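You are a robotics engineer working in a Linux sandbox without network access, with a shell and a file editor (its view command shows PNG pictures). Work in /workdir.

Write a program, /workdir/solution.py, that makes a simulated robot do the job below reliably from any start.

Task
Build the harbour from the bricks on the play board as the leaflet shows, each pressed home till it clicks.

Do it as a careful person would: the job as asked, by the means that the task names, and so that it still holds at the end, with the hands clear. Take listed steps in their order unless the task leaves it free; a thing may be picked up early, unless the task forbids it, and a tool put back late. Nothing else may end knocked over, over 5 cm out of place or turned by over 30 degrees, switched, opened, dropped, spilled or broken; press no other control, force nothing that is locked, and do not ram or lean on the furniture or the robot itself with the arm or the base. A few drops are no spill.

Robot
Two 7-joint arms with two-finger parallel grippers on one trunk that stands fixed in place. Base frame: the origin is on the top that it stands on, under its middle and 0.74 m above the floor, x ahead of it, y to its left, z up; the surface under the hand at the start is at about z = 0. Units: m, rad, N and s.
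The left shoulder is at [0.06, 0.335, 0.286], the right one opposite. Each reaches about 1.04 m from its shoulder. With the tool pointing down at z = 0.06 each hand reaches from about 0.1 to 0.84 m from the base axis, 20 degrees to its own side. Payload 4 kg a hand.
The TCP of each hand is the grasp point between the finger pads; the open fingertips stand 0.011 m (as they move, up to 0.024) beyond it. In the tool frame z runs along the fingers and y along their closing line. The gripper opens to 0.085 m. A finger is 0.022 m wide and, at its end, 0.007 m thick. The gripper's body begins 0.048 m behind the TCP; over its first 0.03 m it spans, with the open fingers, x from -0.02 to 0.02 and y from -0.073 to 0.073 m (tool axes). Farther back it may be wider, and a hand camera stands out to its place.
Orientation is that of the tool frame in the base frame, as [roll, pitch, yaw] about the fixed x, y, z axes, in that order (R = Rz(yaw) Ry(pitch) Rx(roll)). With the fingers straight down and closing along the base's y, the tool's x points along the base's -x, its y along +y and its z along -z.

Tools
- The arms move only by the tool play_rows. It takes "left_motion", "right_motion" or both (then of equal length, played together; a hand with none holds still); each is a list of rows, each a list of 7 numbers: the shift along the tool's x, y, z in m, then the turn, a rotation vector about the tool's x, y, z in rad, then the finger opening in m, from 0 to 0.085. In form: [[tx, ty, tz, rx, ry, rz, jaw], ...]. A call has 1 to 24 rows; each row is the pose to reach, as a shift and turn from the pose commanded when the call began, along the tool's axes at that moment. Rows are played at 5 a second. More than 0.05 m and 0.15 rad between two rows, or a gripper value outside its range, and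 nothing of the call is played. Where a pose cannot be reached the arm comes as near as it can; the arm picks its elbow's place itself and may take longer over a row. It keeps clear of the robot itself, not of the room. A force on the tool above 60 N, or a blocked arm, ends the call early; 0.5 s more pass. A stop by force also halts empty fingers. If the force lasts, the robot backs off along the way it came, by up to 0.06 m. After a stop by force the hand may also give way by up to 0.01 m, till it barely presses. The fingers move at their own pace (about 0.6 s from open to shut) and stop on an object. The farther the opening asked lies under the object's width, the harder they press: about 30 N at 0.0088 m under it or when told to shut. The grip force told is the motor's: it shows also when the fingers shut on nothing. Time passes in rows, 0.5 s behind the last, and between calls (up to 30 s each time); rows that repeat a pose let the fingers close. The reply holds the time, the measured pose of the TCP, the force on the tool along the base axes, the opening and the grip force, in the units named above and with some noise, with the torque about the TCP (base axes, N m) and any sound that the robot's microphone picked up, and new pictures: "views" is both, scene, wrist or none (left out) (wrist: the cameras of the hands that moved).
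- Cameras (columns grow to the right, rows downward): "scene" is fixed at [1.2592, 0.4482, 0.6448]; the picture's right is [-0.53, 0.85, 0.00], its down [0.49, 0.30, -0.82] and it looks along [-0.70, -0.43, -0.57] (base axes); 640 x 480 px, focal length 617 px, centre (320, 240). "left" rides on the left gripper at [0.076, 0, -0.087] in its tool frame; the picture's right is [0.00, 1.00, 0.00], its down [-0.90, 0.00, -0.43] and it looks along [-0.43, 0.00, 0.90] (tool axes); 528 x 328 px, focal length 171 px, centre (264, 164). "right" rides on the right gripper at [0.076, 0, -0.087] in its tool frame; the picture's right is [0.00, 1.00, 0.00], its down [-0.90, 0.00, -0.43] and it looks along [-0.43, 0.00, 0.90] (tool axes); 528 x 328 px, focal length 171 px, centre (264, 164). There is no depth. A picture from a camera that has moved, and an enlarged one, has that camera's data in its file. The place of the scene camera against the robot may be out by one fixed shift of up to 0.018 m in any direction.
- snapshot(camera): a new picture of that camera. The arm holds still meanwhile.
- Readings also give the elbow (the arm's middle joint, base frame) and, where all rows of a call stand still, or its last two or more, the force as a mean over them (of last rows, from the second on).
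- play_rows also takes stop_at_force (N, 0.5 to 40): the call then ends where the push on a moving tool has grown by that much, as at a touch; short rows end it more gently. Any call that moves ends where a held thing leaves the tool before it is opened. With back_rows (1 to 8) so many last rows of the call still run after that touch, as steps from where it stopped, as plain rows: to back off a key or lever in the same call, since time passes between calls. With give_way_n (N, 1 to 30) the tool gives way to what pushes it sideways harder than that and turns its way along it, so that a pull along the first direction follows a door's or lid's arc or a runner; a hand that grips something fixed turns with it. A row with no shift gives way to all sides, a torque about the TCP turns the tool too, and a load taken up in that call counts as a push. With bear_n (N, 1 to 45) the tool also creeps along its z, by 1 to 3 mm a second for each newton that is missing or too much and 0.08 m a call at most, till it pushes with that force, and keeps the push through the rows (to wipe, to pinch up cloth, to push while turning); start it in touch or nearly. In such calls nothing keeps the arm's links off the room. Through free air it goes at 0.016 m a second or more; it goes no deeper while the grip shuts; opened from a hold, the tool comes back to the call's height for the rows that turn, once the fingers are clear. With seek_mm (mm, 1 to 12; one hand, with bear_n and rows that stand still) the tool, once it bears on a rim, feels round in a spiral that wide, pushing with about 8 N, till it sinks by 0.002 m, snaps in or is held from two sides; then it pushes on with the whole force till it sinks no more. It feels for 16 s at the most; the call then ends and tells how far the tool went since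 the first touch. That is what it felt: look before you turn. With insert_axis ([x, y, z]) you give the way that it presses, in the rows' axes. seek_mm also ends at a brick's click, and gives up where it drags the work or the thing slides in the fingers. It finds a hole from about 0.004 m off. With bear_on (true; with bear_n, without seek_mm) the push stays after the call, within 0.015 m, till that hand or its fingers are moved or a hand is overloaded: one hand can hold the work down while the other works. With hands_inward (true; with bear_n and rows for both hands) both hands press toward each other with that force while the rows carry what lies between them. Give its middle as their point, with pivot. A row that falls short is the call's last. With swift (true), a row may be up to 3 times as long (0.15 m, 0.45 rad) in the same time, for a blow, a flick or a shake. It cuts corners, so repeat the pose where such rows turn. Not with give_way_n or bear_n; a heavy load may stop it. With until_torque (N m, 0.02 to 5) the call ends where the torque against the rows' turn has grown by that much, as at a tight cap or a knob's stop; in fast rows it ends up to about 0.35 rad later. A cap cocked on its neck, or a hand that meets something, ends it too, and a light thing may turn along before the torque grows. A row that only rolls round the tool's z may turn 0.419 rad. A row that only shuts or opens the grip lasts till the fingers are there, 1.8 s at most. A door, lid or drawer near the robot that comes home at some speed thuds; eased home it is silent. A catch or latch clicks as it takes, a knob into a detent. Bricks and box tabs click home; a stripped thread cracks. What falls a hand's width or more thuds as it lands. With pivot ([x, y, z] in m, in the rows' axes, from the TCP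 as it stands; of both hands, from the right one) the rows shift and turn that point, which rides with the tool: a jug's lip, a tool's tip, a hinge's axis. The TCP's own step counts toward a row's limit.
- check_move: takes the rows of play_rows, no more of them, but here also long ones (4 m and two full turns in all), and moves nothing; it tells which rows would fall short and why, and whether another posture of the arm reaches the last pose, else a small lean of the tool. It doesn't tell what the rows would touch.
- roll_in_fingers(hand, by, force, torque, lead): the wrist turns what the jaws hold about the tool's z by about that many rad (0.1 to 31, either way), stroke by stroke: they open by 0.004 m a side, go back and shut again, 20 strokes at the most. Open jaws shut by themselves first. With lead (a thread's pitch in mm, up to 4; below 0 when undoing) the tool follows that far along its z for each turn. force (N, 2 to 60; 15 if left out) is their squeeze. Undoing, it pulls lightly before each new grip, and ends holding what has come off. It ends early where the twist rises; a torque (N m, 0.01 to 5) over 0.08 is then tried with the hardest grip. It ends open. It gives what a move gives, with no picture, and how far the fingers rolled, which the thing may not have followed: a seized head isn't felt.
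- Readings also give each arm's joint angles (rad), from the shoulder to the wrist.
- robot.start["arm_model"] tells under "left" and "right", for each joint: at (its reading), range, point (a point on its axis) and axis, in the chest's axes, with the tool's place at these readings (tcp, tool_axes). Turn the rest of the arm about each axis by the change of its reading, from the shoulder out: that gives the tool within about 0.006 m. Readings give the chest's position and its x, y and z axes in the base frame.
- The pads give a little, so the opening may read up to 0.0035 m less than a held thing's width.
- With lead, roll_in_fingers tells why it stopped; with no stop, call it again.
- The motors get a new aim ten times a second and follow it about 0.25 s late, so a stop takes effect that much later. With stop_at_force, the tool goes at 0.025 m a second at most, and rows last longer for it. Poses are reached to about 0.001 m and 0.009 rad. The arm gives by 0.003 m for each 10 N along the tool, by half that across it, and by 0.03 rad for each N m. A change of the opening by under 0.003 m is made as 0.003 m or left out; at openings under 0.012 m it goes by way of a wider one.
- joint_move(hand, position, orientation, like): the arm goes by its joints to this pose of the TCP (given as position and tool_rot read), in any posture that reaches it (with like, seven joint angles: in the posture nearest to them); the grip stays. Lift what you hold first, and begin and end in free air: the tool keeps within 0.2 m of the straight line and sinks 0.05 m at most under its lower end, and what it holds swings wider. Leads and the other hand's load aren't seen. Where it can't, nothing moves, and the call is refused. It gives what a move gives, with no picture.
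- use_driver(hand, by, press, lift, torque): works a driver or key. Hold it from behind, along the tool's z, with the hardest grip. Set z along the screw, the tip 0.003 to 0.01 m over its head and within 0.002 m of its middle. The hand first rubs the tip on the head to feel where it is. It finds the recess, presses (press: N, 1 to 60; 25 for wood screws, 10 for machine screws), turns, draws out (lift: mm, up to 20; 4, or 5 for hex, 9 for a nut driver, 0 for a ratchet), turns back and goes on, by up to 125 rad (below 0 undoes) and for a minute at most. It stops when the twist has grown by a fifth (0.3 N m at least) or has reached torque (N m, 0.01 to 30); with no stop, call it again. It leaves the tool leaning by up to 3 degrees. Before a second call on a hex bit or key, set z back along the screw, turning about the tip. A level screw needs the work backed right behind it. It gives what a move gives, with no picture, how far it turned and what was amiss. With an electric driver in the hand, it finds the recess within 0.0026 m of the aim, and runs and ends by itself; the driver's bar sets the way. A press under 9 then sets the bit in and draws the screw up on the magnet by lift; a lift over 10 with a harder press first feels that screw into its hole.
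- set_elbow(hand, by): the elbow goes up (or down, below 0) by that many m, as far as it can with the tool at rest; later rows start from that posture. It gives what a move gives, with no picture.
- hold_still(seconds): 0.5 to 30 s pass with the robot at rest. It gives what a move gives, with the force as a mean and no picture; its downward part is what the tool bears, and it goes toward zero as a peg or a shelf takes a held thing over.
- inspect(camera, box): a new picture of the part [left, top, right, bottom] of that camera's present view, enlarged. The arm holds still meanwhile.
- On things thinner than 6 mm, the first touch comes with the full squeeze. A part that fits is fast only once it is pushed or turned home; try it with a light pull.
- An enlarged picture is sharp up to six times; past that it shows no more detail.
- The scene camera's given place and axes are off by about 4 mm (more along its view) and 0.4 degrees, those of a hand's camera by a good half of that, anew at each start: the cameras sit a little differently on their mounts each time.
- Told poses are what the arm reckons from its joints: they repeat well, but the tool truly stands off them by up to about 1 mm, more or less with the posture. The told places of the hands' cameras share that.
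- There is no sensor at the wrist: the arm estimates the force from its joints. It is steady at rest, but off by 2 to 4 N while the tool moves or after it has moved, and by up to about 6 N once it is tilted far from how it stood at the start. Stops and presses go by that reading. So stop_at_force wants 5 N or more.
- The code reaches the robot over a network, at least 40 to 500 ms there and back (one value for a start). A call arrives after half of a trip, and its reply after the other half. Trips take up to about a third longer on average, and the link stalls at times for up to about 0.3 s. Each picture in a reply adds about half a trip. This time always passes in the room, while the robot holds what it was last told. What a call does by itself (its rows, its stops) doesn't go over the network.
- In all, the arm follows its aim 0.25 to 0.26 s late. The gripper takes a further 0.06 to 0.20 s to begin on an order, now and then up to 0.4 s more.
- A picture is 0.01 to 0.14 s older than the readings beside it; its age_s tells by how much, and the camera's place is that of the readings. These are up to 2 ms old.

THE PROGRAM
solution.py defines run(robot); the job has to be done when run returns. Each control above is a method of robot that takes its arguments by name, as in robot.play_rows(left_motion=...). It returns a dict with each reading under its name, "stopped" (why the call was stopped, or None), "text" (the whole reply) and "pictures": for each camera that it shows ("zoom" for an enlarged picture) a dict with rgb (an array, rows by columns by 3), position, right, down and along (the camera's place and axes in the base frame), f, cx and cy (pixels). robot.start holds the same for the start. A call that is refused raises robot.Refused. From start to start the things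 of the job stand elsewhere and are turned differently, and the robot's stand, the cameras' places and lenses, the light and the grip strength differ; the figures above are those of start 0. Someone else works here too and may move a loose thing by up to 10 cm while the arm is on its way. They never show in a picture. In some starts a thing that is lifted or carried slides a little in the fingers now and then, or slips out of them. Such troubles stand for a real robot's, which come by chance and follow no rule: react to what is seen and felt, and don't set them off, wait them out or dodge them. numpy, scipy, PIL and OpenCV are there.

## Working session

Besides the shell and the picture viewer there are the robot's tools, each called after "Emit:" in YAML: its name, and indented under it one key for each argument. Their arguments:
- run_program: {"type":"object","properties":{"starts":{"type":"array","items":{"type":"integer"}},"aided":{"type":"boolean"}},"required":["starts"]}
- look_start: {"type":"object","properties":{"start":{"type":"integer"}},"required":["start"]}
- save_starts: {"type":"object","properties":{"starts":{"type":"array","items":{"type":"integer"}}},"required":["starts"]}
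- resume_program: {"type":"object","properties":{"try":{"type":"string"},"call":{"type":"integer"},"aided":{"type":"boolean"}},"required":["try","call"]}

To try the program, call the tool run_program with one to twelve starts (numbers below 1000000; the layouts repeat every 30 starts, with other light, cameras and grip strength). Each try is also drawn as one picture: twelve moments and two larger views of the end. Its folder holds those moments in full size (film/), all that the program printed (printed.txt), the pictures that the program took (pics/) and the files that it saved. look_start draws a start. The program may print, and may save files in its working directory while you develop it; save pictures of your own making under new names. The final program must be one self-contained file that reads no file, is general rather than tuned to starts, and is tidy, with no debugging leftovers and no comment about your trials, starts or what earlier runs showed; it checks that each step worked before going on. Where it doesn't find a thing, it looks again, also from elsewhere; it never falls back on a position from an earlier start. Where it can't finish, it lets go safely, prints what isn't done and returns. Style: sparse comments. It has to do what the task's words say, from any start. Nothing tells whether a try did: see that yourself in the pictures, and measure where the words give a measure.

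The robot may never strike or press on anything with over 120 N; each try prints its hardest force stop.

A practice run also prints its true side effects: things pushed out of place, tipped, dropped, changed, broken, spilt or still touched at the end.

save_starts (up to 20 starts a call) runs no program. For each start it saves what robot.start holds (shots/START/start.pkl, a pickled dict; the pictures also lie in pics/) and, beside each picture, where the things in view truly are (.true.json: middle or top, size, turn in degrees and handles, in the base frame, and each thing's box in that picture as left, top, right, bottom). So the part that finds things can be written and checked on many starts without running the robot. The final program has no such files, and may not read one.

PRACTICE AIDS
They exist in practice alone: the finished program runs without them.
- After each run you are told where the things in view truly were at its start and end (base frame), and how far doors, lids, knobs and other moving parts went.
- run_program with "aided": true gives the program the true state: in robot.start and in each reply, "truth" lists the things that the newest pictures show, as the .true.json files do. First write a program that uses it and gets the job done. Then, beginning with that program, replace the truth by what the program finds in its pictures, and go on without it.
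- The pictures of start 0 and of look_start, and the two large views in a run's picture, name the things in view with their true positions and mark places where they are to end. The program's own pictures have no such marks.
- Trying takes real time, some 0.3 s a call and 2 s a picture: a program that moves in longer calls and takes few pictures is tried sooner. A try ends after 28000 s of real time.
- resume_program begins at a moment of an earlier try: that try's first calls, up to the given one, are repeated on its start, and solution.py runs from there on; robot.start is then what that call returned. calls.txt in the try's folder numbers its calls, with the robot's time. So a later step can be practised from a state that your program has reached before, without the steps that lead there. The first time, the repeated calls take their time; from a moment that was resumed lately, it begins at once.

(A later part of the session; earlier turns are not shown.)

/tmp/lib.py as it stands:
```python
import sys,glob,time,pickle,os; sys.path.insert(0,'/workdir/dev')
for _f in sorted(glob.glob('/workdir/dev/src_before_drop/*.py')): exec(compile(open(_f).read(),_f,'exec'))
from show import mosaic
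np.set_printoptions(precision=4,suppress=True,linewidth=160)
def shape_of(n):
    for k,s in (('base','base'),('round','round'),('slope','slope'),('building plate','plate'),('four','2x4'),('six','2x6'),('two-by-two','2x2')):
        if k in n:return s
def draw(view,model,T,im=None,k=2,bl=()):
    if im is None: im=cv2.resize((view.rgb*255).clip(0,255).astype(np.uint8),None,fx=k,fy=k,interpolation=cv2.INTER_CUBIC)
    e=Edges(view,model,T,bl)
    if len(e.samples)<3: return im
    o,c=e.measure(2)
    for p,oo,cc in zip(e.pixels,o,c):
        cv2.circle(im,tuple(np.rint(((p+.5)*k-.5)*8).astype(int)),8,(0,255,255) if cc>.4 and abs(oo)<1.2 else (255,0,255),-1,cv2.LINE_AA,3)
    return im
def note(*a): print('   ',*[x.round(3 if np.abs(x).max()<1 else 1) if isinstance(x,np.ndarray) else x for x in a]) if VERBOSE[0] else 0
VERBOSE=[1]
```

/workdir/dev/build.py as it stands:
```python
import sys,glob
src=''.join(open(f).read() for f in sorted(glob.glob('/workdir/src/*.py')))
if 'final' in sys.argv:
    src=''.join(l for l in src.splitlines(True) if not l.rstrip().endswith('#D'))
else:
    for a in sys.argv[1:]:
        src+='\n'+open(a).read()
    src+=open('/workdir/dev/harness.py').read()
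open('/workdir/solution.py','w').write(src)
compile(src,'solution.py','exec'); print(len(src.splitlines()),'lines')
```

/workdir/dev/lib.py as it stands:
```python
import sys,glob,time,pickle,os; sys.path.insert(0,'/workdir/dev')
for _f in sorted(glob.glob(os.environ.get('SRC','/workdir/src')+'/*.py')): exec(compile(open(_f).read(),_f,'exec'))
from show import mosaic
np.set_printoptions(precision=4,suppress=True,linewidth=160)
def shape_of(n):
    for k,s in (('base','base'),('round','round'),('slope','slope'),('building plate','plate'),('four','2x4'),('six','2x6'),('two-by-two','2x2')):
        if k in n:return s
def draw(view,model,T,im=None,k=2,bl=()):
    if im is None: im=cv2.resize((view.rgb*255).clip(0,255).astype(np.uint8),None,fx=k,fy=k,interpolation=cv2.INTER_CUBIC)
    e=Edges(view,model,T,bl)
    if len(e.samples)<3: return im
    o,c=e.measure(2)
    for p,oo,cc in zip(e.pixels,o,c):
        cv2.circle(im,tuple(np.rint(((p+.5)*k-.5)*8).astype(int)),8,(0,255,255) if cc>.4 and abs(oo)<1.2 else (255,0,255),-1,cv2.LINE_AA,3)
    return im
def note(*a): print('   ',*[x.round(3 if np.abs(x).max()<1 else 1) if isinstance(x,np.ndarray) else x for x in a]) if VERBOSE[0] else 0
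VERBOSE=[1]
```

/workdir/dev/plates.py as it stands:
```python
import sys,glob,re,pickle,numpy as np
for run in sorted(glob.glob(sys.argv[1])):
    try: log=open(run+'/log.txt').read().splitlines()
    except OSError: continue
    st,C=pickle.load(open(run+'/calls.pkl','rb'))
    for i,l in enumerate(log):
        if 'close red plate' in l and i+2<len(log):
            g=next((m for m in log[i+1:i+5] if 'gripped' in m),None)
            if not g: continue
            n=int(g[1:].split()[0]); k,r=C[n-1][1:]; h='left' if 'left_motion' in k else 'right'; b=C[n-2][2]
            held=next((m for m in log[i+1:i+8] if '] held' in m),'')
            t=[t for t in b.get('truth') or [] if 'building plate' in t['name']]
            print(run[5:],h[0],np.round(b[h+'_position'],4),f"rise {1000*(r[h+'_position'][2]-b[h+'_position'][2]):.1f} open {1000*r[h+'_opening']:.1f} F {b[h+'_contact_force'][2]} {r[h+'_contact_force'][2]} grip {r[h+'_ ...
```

```bash
cd /workdir; export OMP_NUM_THREADS=1; for s in 10 33 34 35 36; do echo "== $s"; grep -E '!!|SOUND|stopped|REFUSED|tamp' runs/018_start$s/log.txt | cut -c1-150; done; python3 dev/plates.py 'runs/018_*'; sleep 200; tail -3 v/odd_new.txt; cat v/find_new.txt | cut -c1-170
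```

```text
== 10
[246 300] stopped right stopped in row 3 (right hand): the held thing left the tool; the commanded pose is now the measured one [ 1.9 -0.1  1.6]
[246 300] !! the green slope was not lifted; trying again
[548 673] !! The harbour is built.
== 33
[145 215] tamp red 2x4
[556 816] !! The harbour is built.
== 34
[406 512] tamp orange 2x6
[502 632] !! The harbour is built.
== 35
[394 574] tamp orange 2x6
[537 798] !! The harbour is built.
== 36
[60 87] tamp grey 2x4
[118 154] tamp grey 2x4
[370 460] SOUND heard: pop
[376 468] tamp yellow 2x2
[383 476] tamp yellow 2x2
[458 566] stopped left stopped in row 5 (left hand): the force on the tool changed by as much as was asked; the commanded pose now lies on the row's l
[486 598] tamp orange 2x6
[595 742] !! The harbour is built.
018_start10 r [ 0.7291 -0.1489  0.0334] rise -0.3 open 31.6 F 0.9 1.1 grip 22.8 (0.012, 22) 0.83 [-0.081 0.055 -0.558] [
018_start10 r [ 0.6112 -0.1442  0.0329] rise 0.0 open 31.6 F 1.0 2.3 grip 23.0 (0.014, 0) 0.85 [-1.1 0.1 -0.9] [-0.032
018_start33 r [ 0.53   -0.2308  0.0325] rise 0.1 open 31.7 F 0.9 1.0 grip 31.4 (0.014, 0) 0.88 [ 0. 1.1 -0.2]
018_start34 r [ 0.6826 -0.2889  0.0305] rise -0.3 open 31.6 F 0.6 0.5 grip 28.8 (0.012, 25) 0.89 [ 0.154 0.034 -0.003]
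018_start35 l [0.715  0.1457 0.0322] rise 0.5 open 31.6 F 0.3 0.5 grip 32.1 (0.014, 0) 0.88 [ 0.026 -0.164 -0.027]
018_start36 l [0.7663 0.2018 0.0294] rise 0.3 open 31.6 F -1.0 -0.5 grip 22.2 (0.011, 16) 0.8 [ 0.08 -0.374 -0.188]
018_start36 l [0.5931 0.2721 0.0324] rise 0.8 open 31.6 F 1.6 -0.4 grip 22.7 (0.014, 0) 0.87 [-1.3 0. -1.5] [0.207
150 015_28#348 red round t59 z54 -> none  (6s)
156 015_29#281 red round t72 z33 -> none  (0s)
Counter({'ok': 129, 'none': 21, 'pose': 6, 'kind': 1, 'depth': 1}) mean time 2.3163638733610323
007_start0/ 13s missing {('red', '2x4'): 1} extra {} minsup 0.67 err [ 0.7 -0.5 -0.3] [0.3 0.6 0.4]  rest 1 rest 0
007_start27 12s missing {} extra {} minsup 0.64 err [ 0.3 -0.8 -0.3] [0.7 1.2 0.5]  
   OFF green two-by-two sloped brick green slope [-1.8  0.7  6. ] yaw 111 tilt 89/90 s 0.71 rest 2 rest 0
```

```bash
cd /workdir; export OMP_NUM_THREADS=1; sleep 150; cat v/find_new.txt | cut -c1-170; SRC=/workdir/dev/src_018 timeout 400 python3 dev/t_odd.py | tail -1
```

```text
007_start0/ 13s missing {('red', '2x4'): 1} extra {} minsup 0.67 err [ 0.7 -0.5 -0.3] [0.3 0.6 0.4]  rest 1 rest 0
007_start27 12s missing {} extra {} minsup 0.64 err [ 0.3 -0.8 -0.3] [0.7 1.2 0.5]  
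   OFF green two-by-two sloped brick green slope [-1.8  0.7  6. ] yaw 111 tilt 89/90 s 0.71 rest 2 rest 0
007_start5/ 59s missing {('green', 'slope'): 1, ('black', 'round'): 1} extra {} minsup 0.62 err [-0.6  0.2 -0.3] [0.3 0.3 0.2]  rest 13 rest 4
008_start1/ 12s missing {('grey', '2x4'): 1, ('orange', '2x6'): 1} extra {} minsup 0.68 err [-0.5 -1.  -0. ] [0.6 1.  1.5]  rest 2 rest 1
008_start11 10s missing {('red', '2x4'): 1, ('orange', '2x6'): 1} extra {} minsup 0.69 err [ 0.1 -0.7 -0.5] [0.3 0.6 0.7]  rest 2 rest 0
008_start12 17s missing {} extra {} minsup 0.67 err [ 0.9  0.3 -0.2] [1.4 0.4 1. ]  rest 0 rest 0
008_start16 12s missing {('orange', '2x6'): 1} extra {} minsup 0.76 err [-1.1  1.6 -0.3] [0.3 0.4 0.1]  rest 2 rest 0
008_start2/ 13s missing {} extra {} minsup 0.70 err [-0.   1.6 -0.2] [1.4 0.8 0.2]  rest 1 rest 0
008_start20 7s missing {('grey', '2x4'): 2, ('orange', '2x6'): 1, ('black', 'round'): 1} extra {} minsup 0.79 err [ 1.9 -1.2 -0.1] [0.6 0.9 1. ]  rest 2 rest 2
008_start24 13s missing {('white', 'round'): 1, ('orange', '2x6'): 1} extra {} minsup 0.69 err [ 1.3 -0.4 -0.3] [1.2 0.8 0.2]  rest 1 rest 2
008_start26 13s missing {} extra {} minsup 0.66 err [ 0.3 -0.5 -0.7] [0.8 0.5 1.1]  rest 0 rest 0
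008_start3/ 27s missing {('grey', '2x4'): 1} extra {} minsup 0.61 err [-0.2 -1.4 -0.6] [0.5 0.4 0.9]  
   OFF white round brick white round [-0.9 -1.7  0.4] yaw -7 tilt 27/27 s 0.61 rest 1 rest 6
008_start4/ 12s missing {('grey', '2x4'): 1} extra {} minsup 0.69 err [ 1.3 -0.9 -0.6] [0.6 1.  0.6]  rest 2 rest 1
008_start6/ 18s missing {} extra {} minsup 0.61 err [-1.4  1.5 -0.4] [0.4 0.7 0.3]  rest 3 rest 1
008_start8/ 24s missing {('orange', '2x6'): 1} extra {} minsup 0.63 err [ 0.4 -0.2  0. ] [0.3 0.4 1. ]  rest 1 rest 3
Counter({'ok': 129, 'none': 21, 'pose': 6, 'kind': 1, 'depth': 1}) mean time 2.1934458439863183
```

```bash
cd /workdir; export OMP_NUM_THREADS=1; python3 dev/build.py; rm -rf dev/src_019; cp -r src dev/src_019
```

```text
2384 lines
```

Emit:
run_program:
  starts: [55,30,37,38,39,42,43,44,45,46,47,54]
  aided: true

```text
start 55: the program ran to its end; ended at 801 s after 553 calls; force stops 0; side effects: none; picture: runs/019_start55/film.png
truly, at the start (base frame, m): blue base plate middle [0.622, 0.003, 0.014], turned -113.0 degrees; grey two-by-four brick middle [0.706, 0.403, 0.012], turned 174.0 degrees; grey two-by-four brick middle [0.543, -0.272, 0.021], turned 89.0 degrees; grey two-by-four brick middle [0.592, 0.305, 0.021], turned -147.0 degrees; red two-by-four brick middle [0.497, 0.399, 0.017], turned 9.0 degrees; yellow two-by-four brick middle [0.442, -0.151, 0.021], turned -64.0 degrees; white round brick middle [0.589, 0.209, 0.021], turned 103.0 degrees; red two-by-four brick middle [0.484, -0.331, 0.021], turned 92.0 degrees; red round brick middle [0.6, -0.371, 0.021], turned -37.0 degrees; green two-by-two sloped brick middle [0.422, -0.387, 0.021], turned -73.0 degrees; green two-by-two sloped brick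 middle [0.611, -0.301, 0.021], turned 24.0 degrees; black two-by-two sloped brick middle [0.707, -0.169, 0.021], turned 178.0 degrees; black two-by-two sloped brick middle [0.609, 0.395, 0.018], turned -28.0 degrees; white round brick middle [0.66, -0.235, 0.021], turned -107.0 degrees; yellow two-by-two brick middle [0.484, 0.218, 0.021], turned -155.0 degrees; red two-by-two building plate middle [0.511, -0.172, 0.014], turned -46.0 degrees
truly, at the end (base frame, m): blue base plate middle [0.616, 0.004, 0.014], turned -113.0 degrees; grey two-by-four brick middle [0.596, 0.082, 0.027], turned 67.0 degrees; grey two-by-four brick middle [0.571, 0.023, 0.027], turned 67.0 degrees; grey two-by-four brick middle [0.547, -0.036, 0.027], turned 67.0 degrees; red two-by-four brick middle [0.547, -0.036, 0.066], turned -113.0 degrees; yellow two-by-four brick middle [0.572, 0.023, 0.046], turned 67.0 degrees; white round brick middle [0.603, 0.097, 0.046], turned 67.0 degrees; red two-by-four brick middle [0.547, -0.036, 0.046], turned 67.0 degrees; red round brick middle [0.603, 0.097, 0.066], turned -23.0 degrees; green two-by-two sloped brick middle [0.565, 0.008, 0.066], turned -113.0 degrees; green two-by-two sloped brick middle [0.578, 0.038, 0.066], turned 67.0 degrees; black two-by-two sloped brick middle [0.541, -0.051, 0.085], turned -113.0 degrees; black two-by-two sloped brick middle [0.553, -0.021, 0.085], turned 67.0 degrees; white round brick middle [0.603, 0.097, 0.085], turned -23.0 degrees; yellow two-by-two brick middle [0.603, 0.097, 0.104], turned 157.0 degrees; red two-by-two building plate middle [0.603, 0.097, 0.117], turned 67.0 degrees
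[553 801] !! The harbour is built. [553 801] real 1645 cpu 56

start 30: the program ran to its end; ended at 704 s after 520 calls; force stops 0; side effects: none; picture: runs/019_start30/film.png
truly, at the start (base frame, m): blue base plate middle [0.537, 0.02, 0.014], turned -23.0 degrees; grey two-by-four brick middle [0.485, 0.316, 0.021], turned -70.0 degrees; grey two-by-four brick middle [0.543, -0.272, 0.021], turned 89.0 degrees; grey two-by-four brick middle [0.578, 0.395, 0.019], turned -64.0 degrees; red two-by-four brick middle [0.627, 0.19, 0.021], turned -171.0 degrees; yellow two-by-four brick middle [0.474, -0.167, 0.021], turned 94.0 degrees; white round brick middle [0.704, 0.374, 0.021], turned -91.0 degrees; red two-by-four brick middle [0.448, -0.264, 0.021], turned 177.0 degrees; red round brick middle [0.66, -0.228, 0.021], turned 166.0 degrees; green two-by-two sloped brick middle [0.645, -0.15, 0.021], turned 135.0 degrees; green two-by-two sloped brick middle [0.689, -0.295, 0.021], turned 167.0 degrees; black two-by-two sloped brick middle [0.562, -0.157, 0.021], turned -137.0 degrees; black two-by-two sloped brick middle [0.607, 0.286, 0.021], turned 23.0 degrees; white round brick middle [0.612, -0.223, 0.021], turned 92.0 degrees; yellow two-by-two brick middle [0.545, 0.228, 0.021], turned -86.0 degrees; red two-by-two building plate middle [0.72, -0.393, 0.01], turned -72.0 degrees
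truly, at the end (base frame, m): blue base plate middle [0.533, 0.023, 0.014], turned -23.0 degrees; grey two-by-four brick middle [0.514, -0.021, 0.027], turned -23.0 degrees; grey two-by-four brick middle [0.573, -0.046, 0.027], turned -23.0 degrees; grey two-by-four brick middle [0.456, 0.004, 0.027], turned -23.0 degrees; red two-by-four brick middle [0.573, -0.046, 0.046], turned 157.0 degrees; yellow two-by-four brick middle [0.514, -0.021, 0.046], turned 157.0 degrees; white round brick middle [0.441, 0.011, 0.085], turned -113.0 degrees; red two-by-four brick middle [0.573, -0.046, 0.066], turned 157.0 degrees; red round brick middle [0.441, 0.011, 0.066], turned -113.0 degrees; green two-by-two sloped brick middle [0.529, -0.027, 0.066], turned -23.0 degrees; green two-by-two sloped brick middle [0.5, -0.015, 0.066], turned 157.0 degrees; black two-by-two sloped brick middle [0.559, -0.04, 0.085], turned 157.0 degrees; black two-by-two sloped brick middle [0.588, -0.052, 0.085], turned -23.0 degrees; white round brick middle [0.441, 0.011, 0.046], turned 157.0 degrees; yellow two-by-two brick middle [0.441, 0.011, 0.104], turned -113.0 degrees; red two-by-two building plate middle [0.441, 0.011, 0.117], turned 67.0 degrees
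[520 704] !! The harbour is built. [520 704] real 1422 cpu 46

start 37: the program ran to its end; ended at 740 s after 546 calls; force stops 0; side effects: none; picture: runs/019_start37/film.png
truly, at the start (base frame, m): blue base plate middle [0.542, -0.019, 0.014], turned -167.0 degrees; grey two-by-four brick middle [0.421, 0.189, 0.021], turned 153.0 degrees; grey two-by-four brick middle [0.489, -0.321, 0.021], turned 89.0 degrees; grey two-by-four brick middle [0.66, 0.27, 0.021], turned -6.0 degrees; red two-by-four brick middle [0.608, 0.356, 0.016], turned -172.0 degrees; yellow two-by-four brick middle [0.407, -0.363, 0.021], turned 93.0 degrees; white round brick middle [0.54, 0.367, 0.012], turned 36.0 degrees; red two-by-four brick middle [0.391, -0.188, 0.021], turned 20.0 degrees; red round brick middle [0.617, -0.297, 0.021], turned 175.0 degrees; green two-by-two sloped brick middle [0.508, -0.251, 0.021], turned -89.0 degrees; green two-by-two sloped brick middle [0.516, -0.449, 0.017], turned -105.0 degrees; black two-by-two sloped brick middle [0.655, -0.206, 0.021], turned -105.0 degrees; black two-by-two sloped brick middle [0.554, 0.112, 0.021], turned 89.0 degrees; white round brick middle [0.557, -0.197, 0.021], turned -124.0 degrees; yellow two-by-two brick middle [0.541, 0.228, 0.021], turned 76.0 degrees; red two-by-two building plate middle [0.56, -0.268, 0.014], turned 48.0 degrees
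truly, at the end (base frame, m): blue base plate middle [0.539, -0.021, 0.014], turned -167.0 degrees; grey two-by-four brick middle [0.466, 0.012, 0.027], turned -167.0 degrees; grey two-by-four brick middle [0.528, 0.026, 0.027], turned 13.0 degrees; grey two-by-four brick middle [0.591, 0.041, 0.027], turned 13.0 degrees; red two-by-four brick middle [0.466, 0.011, 0.066], turned -167.0 degrees; yellow two-by-four brick middle [0.528, 0.026, 0.046], turned -167.0 degrees; white round brick middle [0.606, 0.044, 0.085], turned -167.0 degrees; red two-by-four brick middle [0.466, 0.011, 0.046], turned -167.0 degrees; red round brick middle [0.606, 0.044, 0.066], turned -167.0 degrees; green two-by-two sloped brick middle [0.544, 0.03, 0.066], turned 13.0 degrees; green two-by-two sloped brick middle [0.513, 0.022, 0.066], turned -167.0 degrees; black two-by-two sloped brick middle [0.451, 0.007, 0.085], turned -167.0 degrees; black two-by-two sloped brick middle [0.482, 0.015, 0.085], turned 13.0 degrees; white round brick middle [0.606, 0.044, 0.046], turned -77.0 degrees; yellow two-by-two brick middle [0.606, 0.044, 0.104], turned 103.0 degrees; red two-by-two building plate middle [0.606, 0.044, 0.117], turned 13.0 degrees
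[546 740] !! The harbour is built. [546 740] real 1519 cpu 45

start 38: the program ran to its end; ended at 1067 s after 586 calls; force stops 0; side effects: none; picture: runs/019_start38/film.png
truly, at the start (base frame, m): blue base plate middle [0.647, -0.04, 0.014], turned 11.0 degrees; grey two-by-four brick middle [0.545, 0.175, 0.021], turned 1.0 degrees; grey two-by-four brick middle [0.627, -0.201, 0.021], turned -81.0 degrees; grey two-by-four brick middle [0.656, 0.293, 0.021], turned -129.0 degrees; red two-by-four brick middle [0.509, 0.237, 0.021], turned -146.0 degrees; yellow two-by-four brick middle [0.432, -0.233, 0.021], turned -165.0 degrees; white round brick middle [0.531, 0.317, 0.021], turned -119.0 degrees; red two-by-four brick middle [0.483, -0.323, 0.021], turned 78.0 degrees; red round brick middle [0.68, -0.386, 0.021], turned -146.0 degrees; green two-by-two sloped brick middle [0.515, -0.448, 0.017], turned 2.0 degrees; green two-by-two sloped brick middle [0.726, -0.199, 0.019], turned -144.0 degrees; black two-by-two sloped brick middle [0.518, -0.253, 0.021], turned 97.0 degrees; black two-by-two sloped brick middle [0.612, 0.225, 0.021], turned 105.0 degrees; white round brick middle [0.621, -0.453, 0.012], turned -54.0 degrees; yellow two-by-two brick middle [0.58, 0.351, 0.016], turned 95.0 degrees; red two-by-two building plate middle [0.568, -0.449, 0.01], turned 0.0 degrees
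truly, at the end (base frame, m): blue base plate middle [0.577, -0.041, 0.014], turned 7.0 degrees; grey two-by-four brick middle [0.635, 0.014, 0.027], turned 7.0 degrees; grey two-by-four brick middle [0.571, 0.006, 0.027], turned -173.0 degrees; grey two-by-four brick middle [0.508, -0.001, 0.027], turned 7.0 degrees; red two-by-four brick middle [0.508, -0.001, 0.046], turned -173.0 degrees; yellow two-by-four brick middle [0.571, 0.006, 0.046], turned -173.0 degrees; white round brick middle [0.651, 0.015, 0.046], turned -83.0 degrees; red two-by-four brick middle [0.508, -0.001, 0.066], turned 7.0 degrees; red round brick middle [0.651, 0.015, 0.066], turned -83.0 degrees; green two-by-two sloped brick middle [0.555, 0.004, 0.066], turned -173.0 degrees; green two-by-two sloped brick middle [0.587, 0.008, 0.066], turned 7.0 degrees; black two-by-two sloped brick middle [0.523, 0.001, 0.085], turned 7.0 degrees; black two-by-two sloped brick middle [0.492, -0.003, 0.085], turned -173.0 degrees; white round brick middle [0.651, 0.015, 0.085], turned 7.0 degrees; yellow two-by-two brick middle [0.651, 0.015, 0.104], turned 97.0 degrees; red two-by-two building plate middle [0.651, 0.015, 0.117], turned 97.0 degrees
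[586 1067] !! The harbour is built. [586 1067] real 1989 cpu 107

start 39: the program ran to its end; ended at 832 s after 537 calls; force stops 0; side effects: none; picture: runs/019_start39/film.png
truly, at the start (base frame, m): blue base plate middle [0.53, -0.001, 0.014], turned -97.0 degrees; grey two-by-four brick middle [0.591, 0.169, 0.021], turned 62.0 degrees; grey two-by-four brick middle [0.668, -0.151, 0.021], turned 17.0 degrees; grey two-by-four brick middle [0.678, 0.396, 0.019], turned 95.0 degrees; red two-by-four brick middle [0.535, 0.382, 0.021], turned 169.0 degrees; yellow two-by-four brick middle [0.434, -0.268, 0.021], turned 157.0 degrees; white round brick middle [0.684, 0.322, 0.021], turned -155.0 degrees; red two-by-four brick middle [0.456, -0.362, 0.021], turned 149.0 degrees; red round brick middle [0.703, -0.285, 0.021], turned -150.0 degrees; green two-by-two sloped brick middle [0.645, -0.28, 0.021], turned 141.0 degrees; green two-by-two sloped brick middle [0.576, -0.276, 0.021], turned 46.0 degrees; black two-by-two sloped brick middle [0.522, -0.197, 0.021], turned -17.0 degrees; black two-by-two sloped brick middle [0.472, 0.29, 0.021], turned -154.0 degrees; white round brick middle [0.68, -0.214, 0.021], turned -64.0 degrees; yellow two-by-two brick middle [0.631, 0.404, 0.012], turned 171.0 degrees; red two-by-two building plate middle [0.594, -0.155, 0.014], turned -4.0 degrees
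truly, at the end (base frame, m): blue base plate middle [0.525, 0.001, 0.014], turned -98.0 degrees; grey two-by-four brick middle [0.469, -0.056, 0.027], turned -98.0 degrees; grey two-by-four brick middle [0.478, 0.008, 0.027], turned 82.0 degrees; grey two-by-four brick middle [0.486, 0.071, 0.027], turned 82.0 degrees; red two-by-four brick middle [0.469, -0.056, 0.066], turned -98.0 degrees; yellow two-by-four brick middle [0.478, 0.008, 0.046], turned -98.0 degrees; white round brick middle [0.488, 0.087, 0.046], turned 172.0 degrees; red two-by-four brick middle [0.469, -0.056, 0.046], turned -98.0 degrees; red round brick middle [0.488, 0.087, 0.066], turned -97.0 degrees; green two-by-two sloped brick middle [0.48, 0.023, 0.066], turned 82.0 degrees; green two-by-two sloped brick middle [0.476, -0.008, 0.066], turned -98.0 degrees; black two-by-two sloped brick middle [0.472, -0.04, 0.085], turned 82.0 degrees; black two-by-two sloped brick middle [0.467, -0.072, 0.085], turned -98.0 degrees; white round brick middle [0.489, 0.087, 0.085], turned -7.0 degrees; yellow two-by-two brick middle [0.489, 0.087, 0.104], turned -98.0 degrees; red two-by-two building plate middle [0.489, 0.087, 0.117], turned 82.0 degrees
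[537 832] !! The harbour is built. [537 832] real 1538 cpu 47

start 42: the program ran to its end; ended at 934 s after 530 calls; force stops 0; side effects: none; picture: runs/019_start42/film.png
truly, at the start (base frame, m): blue base plate middle [0.571, -0.064, 0.014], turned 15.0 degrees; grey two-by-four brick middle [0.696, 0.397, 0.018], turned -29.0 degrees; grey two-by-four brick middle [0.481, -0.399, 0.016], turned 0.0 degrees; grey two-by-four brick middle [0.673, 0.309, 0.021], turned 90.0 degrees; red two-by-four brick middle [0.57, 0.393, 0.019], turned -102.0 degrees; yellow two-by-four brick middle [0.481, -0.24, 0.021], turned -87.0 degrees; white round brick middle [0.495, 0.378, 0.021], turned 116.0 degrees; red two-by-four brick middle [0.477, -0.315, 0.021], turned -28.0 degrees; red round brick middle [0.709, -0.265, 0.021], turned -134.0 degrees; green two-by-two sloped brick middle [0.717, -0.157, 0.021], turned -132.0 degrees; green two-by-two sloped brick middle [0.547, -0.347, 0.021], turned 90.0 degrees; black two-by-two sloped brick middle [0.637, -0.221, 0.021], turned 135.0 degrees; black two-by-two sloped brick middle [0.562, 0.156, 0.021], turned 0.0 degrees; white round brick middle [0.624, -0.284, 0.021], turned -71.0 degrees; yellow two-by-two brick middle [0.589, 0.228, 0.021], turned 44.0 degrees; red two-by-two building plate middle [0.563, -0.281, 0.014], turned -80.0 degrees
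truly, at the end (base frame, m): blue base plate middle [0.568, -0.058, 0.014], turned 15.0 degrees; grey two-by-four brick middle [0.494, -0.028, 0.027], turned 15.0 degrees; grey two-by-four brick middle [0.618, 0.004, 0.027], turned 15.0 degrees; grey two-by-four brick middle [0.556, -0.012, 0.027], turned -165.0 degrees; red two-by-four brick middle [0.494, -0.028, 0.066], turned 15.0 degrees; yellow two-by-four brick middle [0.556, -0.012, 0.046], turned -165.0 degrees; white round brick middle [0.633, 0.008, 0.085], turned 105.0 degrees; red two-by-four brick middle [0.494, -0.028, 0.046], turned 15.0 degrees; red round brick middle [0.633, 0.008, 0.066], turned -75.0 degrees; green two-by-two sloped brick middle [0.541, -0.016, 0.066], turned -165.0 degrees; green two-by-two sloped brick middle [0.571, -0.008, 0.066], turned 15.0 degrees; black two-by-two sloped brick middle [0.479, -0.032, 0.085], turned -165.0 degrees; black two-by-two sloped brick middle [0.509, -0.024, 0.085], turned 15.0 degrees; white round brick middle [0.633, 0.008, 0.046], turned -75.0 degrees; yellow two-by-two brick middle [0.633, 0.008, 0.104], turned 105.0 degrees; red two-by-two building plate middle [0.633, 0.008, 0.117], turned -75.0 degrees
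[530 934] !! The harbour is built. [530 934] real 1809 cpu 54

start 43: the program ran to its end; ended at 1013 s after 599 calls; force stops 0; side effects: none; picture: runs/019_start43/film.png
truly, at the start (base frame, m): blue base plate middle [0.532, 0.01, 0.014], turned -92.0 degrees; grey two-by-four brick middle [0.581, 0.297, 0.021], turned 64.0 degrees; grey two-by-four brick middle [0.643, -0.149, 0.021], turned -68.0 degrees; grey two-by-four brick middle [0.706, 0.306, 0.021], turned -39.0 degrees; red two-by-four brick middle [0.483, 0.233, 0.021], turned 63.0 degrees; yellow two-by-four brick middle [0.485, -0.155, 0.021], turned 35.0 degrees; white round brick middle [0.587, 0.392, 0.017], turned -14.0 degrees; red two-by-four brick middle [0.445, -0.236, 0.021], turned -123.0 degrees; red round brick middle [0.706, -0.244, 0.021], turned 42.0 degrees; green two-by-two sloped brick middle [0.721, -0.402, 0.016], turned -97.0 degrees; green two-by-two sloped brick middle [0.596, -0.283, 0.021], turned -111.0 degrees; black two-by-two sloped brick middle [0.591, -0.357, 0.021], turned 175.0 degrees; black two-by-two sloped brick middle [0.617, 0.16, 0.021], turned 89.0 degrees; white round brick middle [0.58, -0.155, 0.021], turned -173.0 degrees; yellow two-by-two brick middle [0.52, 0.306, 0.021], turned 99.0 degrees; red two-by-two building plate middle [0.519, -0.254, 0.014], turned 91.0 degrees
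truly, at the end (base frame, m): blue base plate middle [0.527, 0.013, 0.014], turned -92.0 degrees; grey two-by-four brick middle [0.479, 0.015, 0.027], turned -92.0 degrees; grey two-by-four brick middle [0.481, 0.079, 0.027], turned 88.0 degrees; grey two-by-four brick middle [0.476, -0.049, 0.027], turned -92.0 degrees; red two-by-four brick middle [0.476, -0.049, 0.066], turned -92.0 degrees; yellow two-by-four brick middle [0.479, 0.015, 0.046], turned 88.0 degrees; white round brick middle [0.482, 0.095, 0.085], turned -92.0 degrees; red two-by-four brick middle [0.476, -0.049, 0.046], turned -92.0 degrees; red round brick middle [0.482, 0.095, 0.066], turned 88.0 degrees; green two-by-two sloped brick middle [0.48, 0.031, 0.066], turned 88.0 degrees; green two-by-two sloped brick middle [0.478, -0.001, 0.066], turned -92.0 degrees; black two-by-two sloped brick middle [0.476, -0.065, 0.085], turned -92.0 degrees; black two-by-two sloped brick middle [0.477, -0.033, 0.085], turned 88.0 degrees; white round brick middle [0.482, 0.095, 0.046], turned 178.0 degrees; yellow two-by-two brick middle [0.482, 0.095, 0.104], turned 87.0 degrees; red two-by-two building plate middle [0.482, 0.095, 0.117], turned 178.0 degrees
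[599 1012] !! The harbour is built. [599 1012] real 1851 cpu 63

start 44: the program ran to its end; ended at 1107 s after 590 calls; force stops 0; side effects: none; picture: runs/019_start44/film.png
truly, at the start (base frame, m): blue base plate middle [0.541, -0.003, 0.014], turned 169.0 degrees; grey two-by-four brick middle [0.567, 0.403, 0.018], turned -58.0 degrees; grey two-by-four brick middle [0.636, -0.216, 0.021], turned 86.0 degrees; grey two-by-four brick middle [0.668, 0.155, 0.021], turned -179.0 degrees; red two-by-four brick middle [0.477, 0.309, 0.021], turned 3.0 degrees; yellow two-by-four brick middle [0.436, -0.163, 0.021], turned -36.0 degrees; white round brick middle [0.486, 0.162, 0.021], turned -33.0 degrees; red two-by-four brick middle [0.43, -0.367, 0.021], turned -136.0 degrees; red round brick middle [0.607, -0.394, 0.016], turned -180.0 degrees; green two-by-two sloped brick middle [0.707, -0.226, 0.021], turned 175.0 degrees; green two-by-two sloped brick middle [0.527, -0.237, 0.021], turned 54.0 degrees; black two-by-two sloped brick middle [0.528, -0.162, 0.021], turned 29.0 degrees; black two-by-two sloped brick middle [0.569, 0.174, 0.021], turned 24.0 degrees; white round brick middle [0.588, -0.151, 0.021], turned 102.0 degrees; yellow two-by-two brick middle [0.53, 0.247, 0.021], turned 140.0 degrees; red two-by-two building plate middle [0.499, -0.371, 0.014], turned -171.0 degrees
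truly, at the end (base frame, m): blue base plate middle [0.538, -0.002, 0.014], turned 169.0 degrees; grey two-by-four brick middle [0.466, -0.037, 0.027], turned -11.0 degrees; grey two-by-four brick middle [0.529, -0.049, 0.027], turned -11.0 degrees; grey two-by-four brick middle [0.592, -0.061, 0.027], turned 169.0 degrees; red two-by-four brick middle [0.592, -0.061, 0.066], turned -11.0 degrees; yellow two-by-four brick middle [0.529, -0.049, 0.046], turned -11.0 degrees; white round brick middle [0.45, -0.034, 0.046], turned -11.0 degrees; red two-by-four brick middle [0.592, -0.061, 0.046], turned 169.0 degrees; red round brick middle [0.45, -0.034, 0.066], turned -101.0 degrees; green two-by-two sloped brick middle [0.513, -0.046, 0.066], turned 169.0 degrees; green two-by-two sloped brick middle [0.544, -0.052, 0.066], turned -11.0 degrees; black two-by-two sloped brick middle [0.607, -0.064, 0.085], turned -11.0 degrees; black two-by-two sloped brick middle [0.576, -0.058, 0.085], turned 169.0 degrees; white round brick middle [0.45, -0.034, 0.085], turned 79.0 degrees; yellow two-by-two brick middle [0.45, -0.034, 0.104], turned 169.0 degrees; red two-by-two building plate middle [0.45, -0.034, 0.117], turned -101.0 degrees
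[590 1107] !! The harbour is built. [590 1107] real 2087 cpu 235

start 45: the program ran to its end; ended at 838 s after 532 calls; force stops 0; side effects: none; picture: runs/019_start45/film.png
truly, at the start (base frame, m): blue base plate middle [0.589, -0.01, 0.014], turned -155.0 degrees; grey two-by-four brick middle [0.524, 0.305, 0.021], turned -2.0 degrees; grey two-by-four brick middle [0.595, -0.253, 0.021], turned -168.0 degrees; grey two-by-four brick middle [0.691, 0.318, 0.021], turned -178.0 degrees; red two-by-four brick middle [0.517, 0.376, 0.021], turned 49.0 degrees; yellow two-by-four brick middle [0.458, -0.175, 0.021], turned -56.0 degrees; white round brick middle [0.484, 0.218, 0.021], turned -19.0 degrees; red two-by-four brick middle [0.481, -0.333, 0.021], turned 93.0 degrees; red round brick middle [0.512, -0.249, 0.021], turned 52.0 degrees; green two-by-two sloped brick middle [0.664, -0.187, 0.021], turned -2.0 degrees; green two-by-two sloped brick middle [0.555, -0.387, 0.021], turned -107.0 degrees; black two-by-two sloped brick middle [0.543, -0.188, 0.021], turned 94.0 degrees; black two-by-two sloped brick middle [0.587, 0.211, 0.021], turned 33.0 degrees; white round brick middle [0.613, -0.181, 0.021], turned 160.0 degrees; yellow two-by-two brick middle [0.678, 0.395, 0.018], turned 111.0 degrees; red two-by-two building plate middle [0.425, -0.392, 0.013], turned -30.0 degrees
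truly, at the end (base frame, m): blue base plate middle [0.582, -0.009, 0.014], turned -156.0 degrees; grey two-by-four brick middle [0.601, -0.052, 0.027], turned 24.0 degrees; grey two-by-four brick middle [0.66, -0.026, 0.027], turned -156.0 degrees; grey two-by-four brick middle [0.543, -0.079, 0.027], turned -156.0 degrees; red two-by-four brick middle [0.66, -0.026, 0.066], turned 24.0 degrees; yellow two-by-four brick middle [0.601, -0.052, 0.046], turned 24.0 degrees; white round brick middle [0.528, -0.085, 0.046], turned -66.0 degrees; red two-by-four brick middle [0.66, -0.026, 0.046], turned -156.0 degrees; red round brick middle [0.528, -0.085, 0.066], turned 114.0 degrees; green two-by-two sloped brick middle [0.616, -0.046, 0.066], turned 24.0 degrees; green two-by-two sloped brick middle [0.587, -0.059, 0.066], turned -156.0 degrees; black two-by-two sloped brick middle [0.674, -0.019, 0.085], turned 24.0 degrees; black two-by-two sloped brick middle [0.645, -0.033, 0.085], turned -156.0 degrees; white round brick middle [0.528, -0.085, 0.085], turned -156.0 degrees; yellow two-by-two brick middle [0.528, -0.085, 0.104], turned 114.0 degrees; red two-by-two building plate middle [0.528, -0.085, 0.117], turned -65.0 degrees
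[532 838] !! The harbour is built. [532 838] real 1739 cpu 45

start 46: the program ran to its end; ended at 842 s after 594 calls; force stops 0; side effects: none; picture: runs/019_start46/film.png
truly, at the start (base frame, m): blue base plate middle [0.453, 0.305, 0.014], turned 56.0 degrees; grey two-by-four brick middle [0.208, 0.495, 0.021], turned -138.0 degrees; grey two-by-four brick middle [0.576, 0.121, 0.021], turned 134.0 degrees; grey two-by-four brick middle [0.112, 0.584, 0.021], turned -116.0 degrees; red two-by-four brick middle [0.235, 0.66, 0.021], turned -153.0 degrees; yellow two-by-four brick middle [0.461, 0.103, 0.021], turned 46.0 degrees; white round brick middle [0.135, 0.506, 0.021], turned 51.0 degrees; red two-by-four brick middle [0.569, -0.025, 0.021], turned 170.0 degrees; red round brick middle [0.68, 0.255, 0.021], turned 34.0 degrees; green two-by-two sloped brick middle [0.619, 0.279, 0.021], turned 117.0 degrees; green two-by-two sloped brick middle [0.619, 0.057, 0.021], turned 55.0 degrees; black two-by-two sloped brick middle [0.542, 0.214, 0.021], turned 145.0 degrees; black two-by-two sloped brick middle [0.298, 0.508, 0.021], turned -140.0 degrees; white round brick middle [0.614, 0.151, 0.021], turned 58.0 degrees; yellow two-by-two brick middle [0.181, 0.42, 0.021], turned 78.0 degrees; red two-by-two building plate middle [0.658, 0.189, 0.014], turned 130.0 degrees
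truly, at the end (base frame, m): blue base plate middle [0.451, 0.313, 0.014], turned 55.0 degrees; grey two-by-four brick middle [0.49, 0.286, 0.027], turned -125.0 degrees; grey two-by-four brick middle [0.526, 0.339, 0.027], turned 56.0 degrees; grey two-by-four brick middle [0.454, 0.234, 0.027], turned -125.0 degrees; red two-by-four brick middle [0.526, 0.339, 0.066], turned -124.0 degrees; yellow two-by-four brick middle [0.49, 0.286, 0.046], turned 55.0 degrees; white round brick middle [0.445, 0.221, 0.085], turned -35.0 degrees; red two-by-four brick middle [0.526, 0.339, 0.046], turned -124.0 degrees; red round brick middle [0.445, 0.221, 0.066], turned 56.0 degrees; green two-by-two sloped brick middle [0.481, 0.273, 0.066], turned -125.0 degrees; green two-by-two sloped brick middle [0.499, 0.3, 0.066], turned 56.0 degrees; black two-by-two sloped brick middle [0.535, 0.352, 0.085], turned 56.0 degrees; black two-by-two sloped brick middle [0.517, 0.326, 0.085], turned -124.0 degrees; white round brick middle [0.445, 0.22, 0.046], turned 55.0 degrees; yellow two-by-two brick middle [0.445, 0.221, 0.104], turned -35.0 degrees; red two-by-two building plate middle [0.445, 0.221, 0.117], turned 146.0 degrees
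[594 842] !! The harbour is built. [594 842] real 1667 cpu 65

start 47: the program ran to its end; ended at 1131 s after 559 calls; force stops 0; side effects: none; picture: runs/019_start47/film.png
truly, at the start (base frame, m): blue base plate middle [0.643, 0.003, 0.014], turned 130.0 degrees; grey two-by-four brick middle [0.609, 0.307, 0.021], turned -91.0 degrees; grey two-by-four brick middle [0.636, -0.16, 0.021], turned -148.0 degrees; grey two-by-four brick middle [0.71, 0.337, 0.021], turned -32.0 degrees; red two-by-four brick middle [0.493, 0.341, 0.021], turned -133.0 degrees; yellow two-by-four brick middle [0.482, -0.219, 0.021], turned -149.0 degrees; white round brick middle [0.593, 0.181, 0.021], turned 72.0 degrees; red two-by-four brick middle [0.463, -0.35, 0.021], turned -165.0 degrees; red round brick middle [0.613, -0.309, 0.021], turned -93.0 degrees; green two-by-two sloped brick middle [0.543, -0.285, 0.021], turned -15.0 degrees; green two-by-two sloped brick middle [0.673, -0.344, 0.021], turned 26.0 degrees; black two-by-two sloped brick middle [0.682, -0.255, 0.021], turned 91.0 degrees; black two-by-two sloped brick middle [0.661, 0.417, 0.012], turned 149.0 degrees; white round brick middle [0.628, -0.226, 0.021], turned -12.0 degrees; yellow two-by-two brick middle [0.58, 0.379, 0.021], turned -2.0 degrees; red two-by-two building plate middle [0.725, -0.205, 0.013], turned 71.0 degrees
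truly, at the end (base frame, m): blue base plate middle [0.602, 0.02, 0.014], turned 130.0 degrees; grey two-by-four brick middle [0.524, 0.038, 0.027], turned -50.0 degrees; grey two-by-four brick middle [0.565, -0.011, 0.027], turned 130.0 degrees; grey two-by-four brick middle [0.606, -0.06, 0.027], turned -50.0 degrees; red two-by-four brick middle [0.606, -0.06, 0.066], turned 130.0 degrees; yellow two-by-four brick middle [0.565, -0.011, 0.046], turned 130.0 degrees; white round brick middle [0.514, 0.05, 0.046], turned 40.0 degrees; red two-by-four brick middle [0.606, -0.06, 0.046], turned 130.0 degrees; red round brick middle [0.513, 0.051, 0.068], turned -50.0 degrees; green two-by-two sloped brick middle [0.576, -0.024, 0.066], turned -50.0 degrees; green two-by-two sloped brick middle [0.555, 0.001, 0.066], turned 130.0 degrees; black two-by-two sloped brick middle [0.617, -0.072, 0.085], turned -50.0 degrees; black two-by-two sloped brick middle [0.596, -0.048, 0.085], turned 130.0 degrees; white round brick middle [0.512, 0.052, 0.087], turned 40.0 degrees; yellow two-by-two brick middle [0.512, 0.052, 0.11], turned 40.0 degrees; red two-by-two building plate middle [0.726, -0.205, 0.013], turned 71.0 degrees
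[559 1131] !! Not set: white round, yellow 2x2, red plate, orange 2x6, green round, white  [559 1131] real 2105 cpu 434

start 54: the program ran to its end; ended at 944 s after 638 calls; force stops 0; side effects: none; picture: runs/019_start54/film.png
truly, at the start (base frame, m): blue base plate middle [0.631, 0.015, 0.014], turned -112.0 degrees; grey two-by-four brick middle [0.549, 0.396, 0.019], turned 44.0 degrees; grey two-by-four brick middle [0.543, -0.272, 0.021], turned 89.0 degrees; grey two-by-four brick middle [0.673, 0.309, 0.021], turned 90.0 degrees; red two-by-four brick middle [0.708, 0.403, 0.018], turned -49.0 degrees; yellow two-by-four brick middle [0.449, -0.204, 0.021], turned 16.0 degrees; white round brick middle [0.58, 0.221, 0.021], turned 145.0 degrees; red two-by-four brick middle [0.483, -0.364, 0.021], turned 172.0 degrees; red round brick middle [0.397, -0.373, 0.021], turned 111.0 degrees; green two-by-two sloped brick middle [0.607, -0.193, 0.021], turned 85.0 degrees; green two-by-two sloped brick middle [0.547, -0.347, 0.021], turned 90.0 degrees; black two-by-two sloped brick middle [0.716, -0.295, 0.021], turned -13.0 degrees; black two-by-two sloped brick middle [0.606, 0.316, 0.021], turned -154.0 degrees; white round brick middle [0.728, -0.216, 0.017], turned -162.0 degrees; yellow two-by-two brick middle [0.478, 0.157, 0.021], turned -173.0 degrees; red two-by-two building plate middle [0.599, -0.275, 0.014], turned -132.0 degrees
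truly, at the end (base frame, m): blue base plate middle [0.622, 0.016, 0.014], turned -113.0 degrees; grey two-by-four brick middle [0.603, 0.094, 0.027], turned 68.0 degrees; grey two-by-four brick middle [0.578, 0.035, 0.027], turned 67.0 degrees; grey two-by-four brick middle [0.554, -0.025, 0.027], turned 67.0 degrees; red two-by-four brick middle [0.554, -0.025, 0.066], turned -112.0 degrees; yellow two-by-four brick middle [0.578, 0.035, 0.046], turned 67.0 degrees; white round brick middle [0.609, 0.108, 0.046], turned 157.0 degrees; red two-by-four brick middle [0.554, -0.025, 0.046], turned -113.0 degrees; red round brick middle [0.609, 0.108, 0.066], turned -113.0 degrees; green two-by-two sloped brick middle [0.584, 0.049, 0.066], turned 67.0 degrees; green two-by-two sloped brick middle [0.572, 0.02, 0.066], turned -113.0 degrees; black two-by-two sloped brick middle [0.56, -0.01, 0.085], turned 67.0 degrees; black two-by-two sloped brick middle [0.548, -0.039, 0.085], turned -113.0 degrees; white round brick middle [0.609, 0.108, 0.085], turned -23.0 degrees; yellow two-by-two brick middle [0.609, 0.108, 0.104], turned 157.0 degrees; red two-by-two building plate middle [0.609, 0.108, 0.117], turned -113.0 degrees
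[638 944] !! The harbour is built. [638 944] real 1768 cpu 52
```

```bash
cd /workdir; n=$(grep -n 'built 12' runs/019_start47/log.txt | head -1 | cut -d: -f1); tail -n +$n runs/019_start47/log.txt | grep -v '   seen' | cut -c1-140 | head -120
```

```text
[321 485] === built 12 black slope 12
[321 485] plan right white round [ 0.629 -0.226  0.019] cost 1.2 lean 0 hold 0 [ 0.   0.  31.3]
[324 493] doubt white round [ 0.627 -0.226  0.019] 0.62 white 0.96
[324 493] found ['white round [ 0.627 -0.226  0.019] t0 s0.62']
[326 497] close white round 0.88 1.0 [0.829 0.416 0.   ] t0
[327 500] at grasp [-0.488  0.925 -0.122] [ 0.4 -1.6 -0.5]
[328 502] gripped 31.6 31.3 [-1.1  0.7 -0.3]
[330 503] held 0.71 [-0.019  0.041 -0.743] [-0.337 -0.103 -0.01 ]
[333 507] held 0.77 [ 0.207 -0.027  0.3  ] [ 0.154  0.19  -0.166]
[333 507] plate 0.8 2.45 [ 0.798 -0.001 -0.092]
[335 511] held 0.74 [ 0.045  0.055 -0.093] [-0.    -0.279 -0.188]
[335 511] plate 0.78 2.05 [0.072 0.235 0.038]
[336 512] poised [-0.264 -0.606 -0.098] [ 0.157 -0.17  -0.018]
[337 513] poised [ 0.536 -0.306 -0.598] [ 0.1   -0.342 -0.018]
[338 514] poised [0.036 0.594 0.602] [ 0.214  0.517 -0.022]
[339 516] press [-0.1  0.1  2.7] [-0.5 -0.1  9.8] [-0.445  0.242] 0
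[340 517] press [ 0.036 -0.006  0.002] [ 1.3 -0.5 13. ] [-0.113  0.511] 1
[344 521] plate 0.81 2.57 [-0.438  0.59   0.229]
[344 521] seated 0.77 [ 0.208 -0.071  0.701] [-0.103  0.019  0.094]
[344 521] === built 13 white round 13
[344 521] plan left yellow 2x2 [0.581 0.38  0.019] cost 1.7 lean 8 hold 8 [ 0.  -2.7 28.9]
[349 531] close yellow 2x2 0.93 1.0 [ 0.312 -0.024  0.   ] t0
[350 534] at grasp [-0.376  0.498  0.33 ] [ 1.1 -0.2  1.4]
[351 535] gripped 31.6 31.5 [0.6 0.1 1.6]
[353 537] held 0.91 [ 0.112  0.18  -0.391] [ 0.383 -0.111 -0.269]
[356 541] held 0.85 [-0.028  0.237  0.13 ] [1.3 0.2 0.1]
[356 541] plate 0.76 1.21 [-1.1 -0.8 -0.1]
[358 544] held 0.84 [ 0.034  0.041 -0.588] [-1.7 -0.1 -0. ]
[358 544] plate 0.76 1.0 [0.231 0.142 0.092]
[359 545] poised [ 0.066  0.81  -0.017] [-0.029 -0.112  0.372]
[360 546] poised [-0.134 -0.49  -0.217] [-0.101 -0.112 -0.138]
[361 548] press [ 0.3 -0.4  3.1] [ 0.8 -1.2 10.2] [0.107 0.204] 0
[362 549] press [ 0.4 -0.4  3.1] [ 0.6 -1.5 18.1] [-0.045  0.13 ] 0
[363 550] press [ 0.4 -0.5  2.9] [-2.   0.1 28.6] [0.086 0.33 ] 0
[364 552] press [ 0.4 -0.6  1.8] [-1.3 -0.9 34.5] [-0.249  0.432] 0
[365 552] press [-0.2  0.7 -6.7] [ 2.6 -1.  18. ] [-0.1  1.3] 0
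[367 554] held 0.84 [ 0.  -0.7 11. ] [-1.5 -0.2  0.2]
[367 554] plate 0.78 0.77 [ 2.1  1.3 -0.2]
[367 554] no click [-0.3  0.2  4.5]
[369 557] held 0.83 [-0.005 -0.461  0.342] [-0.251  0.023 -0.043]
[369 557] plate 0.76 0.96 [-0.096 -0.188  0.27 ]
[371 559] !! the yellow 2x2 does not go onto its seat; trying again
[376 564] review 0.61 [ 0.201 -0.487 -0.082] [-0.198  0.489 -0.574]
[376 564] covered 0
[380 569] held 0.87 [-0.045 -0.131  0.351] [ 0.637 -0.003 -0.022]
[380 569] plate 0.77 1.14 [-0.466  0.36  -0.124]
[382 572] held 0.82 [-0.013  0.179 -0.353] [-0.621 -0.088 -0.093]
[382 572] plate 0.76 0.76 [0.587 0.229 0.131]
[383 574] poised [ 0.34  -0.64   0.259] [ 0.233  0.17  -0.064]
[384 574] poised [-0.16   0.46   0.459] [-0.264  0.055  0.049]
[385 576] press [ 0.  -0.2  3.2] [-0.4  0.  11.3] [-0.057 -0.04 ] 0
[386 577] press [ 0.1 -0.3  3.2] [-2.3  0.2 19.3] [0.061 0.343] 0
[387 579] press [ 0.1 -0.3  3.1] [-2.2  0.7 27.3] [0.132 0.381] 0
[388 580] press [ 0.2 -0.3  2.7] [-1.3  0.7 35.3] [-0.07   0.683] 0
[389 581] press [-0.2 -0.1 -4.9] [ 2.1 -1.2 25.8] [0.4 1.1] 0
[391 582] held 0.86 [ 0.1 -1.5  8.3] [-1.3 -0.   0.3]
[391 582] plate 0.79 0.54 [ 1.5  0.3 -0.1]
[391 582] no click [ 0.5 -0.9  3.6]
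[392 584] SOUND heard: pop
[393 584] held 0.85 [-0.007 -0.218  0.09 ] [-0.074  0.003  0.006]
[393 584] plate 0.31 0.9 [ 9.  -1.6 -0.2]
[395 587] mismatch 25.7
[398 590] !! the yellow 2x2 does not go onto its seat; trying again
[402 593] review 0.66 [ 1.2 -0.2 -0.5] [ 0.3 -1.1 -0. ]
[402 593] covered 0
[405 598] plate 0.8 1.51 [-1.4 -0.4  1.3]
[405 598] seated 0.13 [ 0.  -0.   3.3] [ 0.64   0.098 -0.003]
[408 600] review 0.67 [ 0.6 -0.1 -1.1] [-0.57   0.141 -0.191]
[408 600] covered 0
[412 604] found ['yellow 2x2 [0.512 0.052 0.108] t4 s0.86']
[430 640] review 0.69 [-0.037  0.826  0.323] [ 0.038 -0.825 -0.514]
[430 640] covered 4
[453 732] review 0.69 [ 0.175 -0.003  0.268] [-0.175  0.004 -0.78 ]
[453 732] covered 4
[493 878] review 0.67 [-0.564 -0.475 -0.87 ] [0.565 0.476 0.09 ]
[493 878] covered 1
[554 1085] review 0.67 [ 0.895  0.819 -0.052] [-0.896 -0.818  0.143]
[554 1085] covered 4
[557 1085] !! Stopped: no white round is in sight.
[559 1131] !! Not set: white round, yellow 2x2, red plate, orange 2x6, green round, white 2x2, white slope, black round.
[559 1131] real 2105 cpu 434
```

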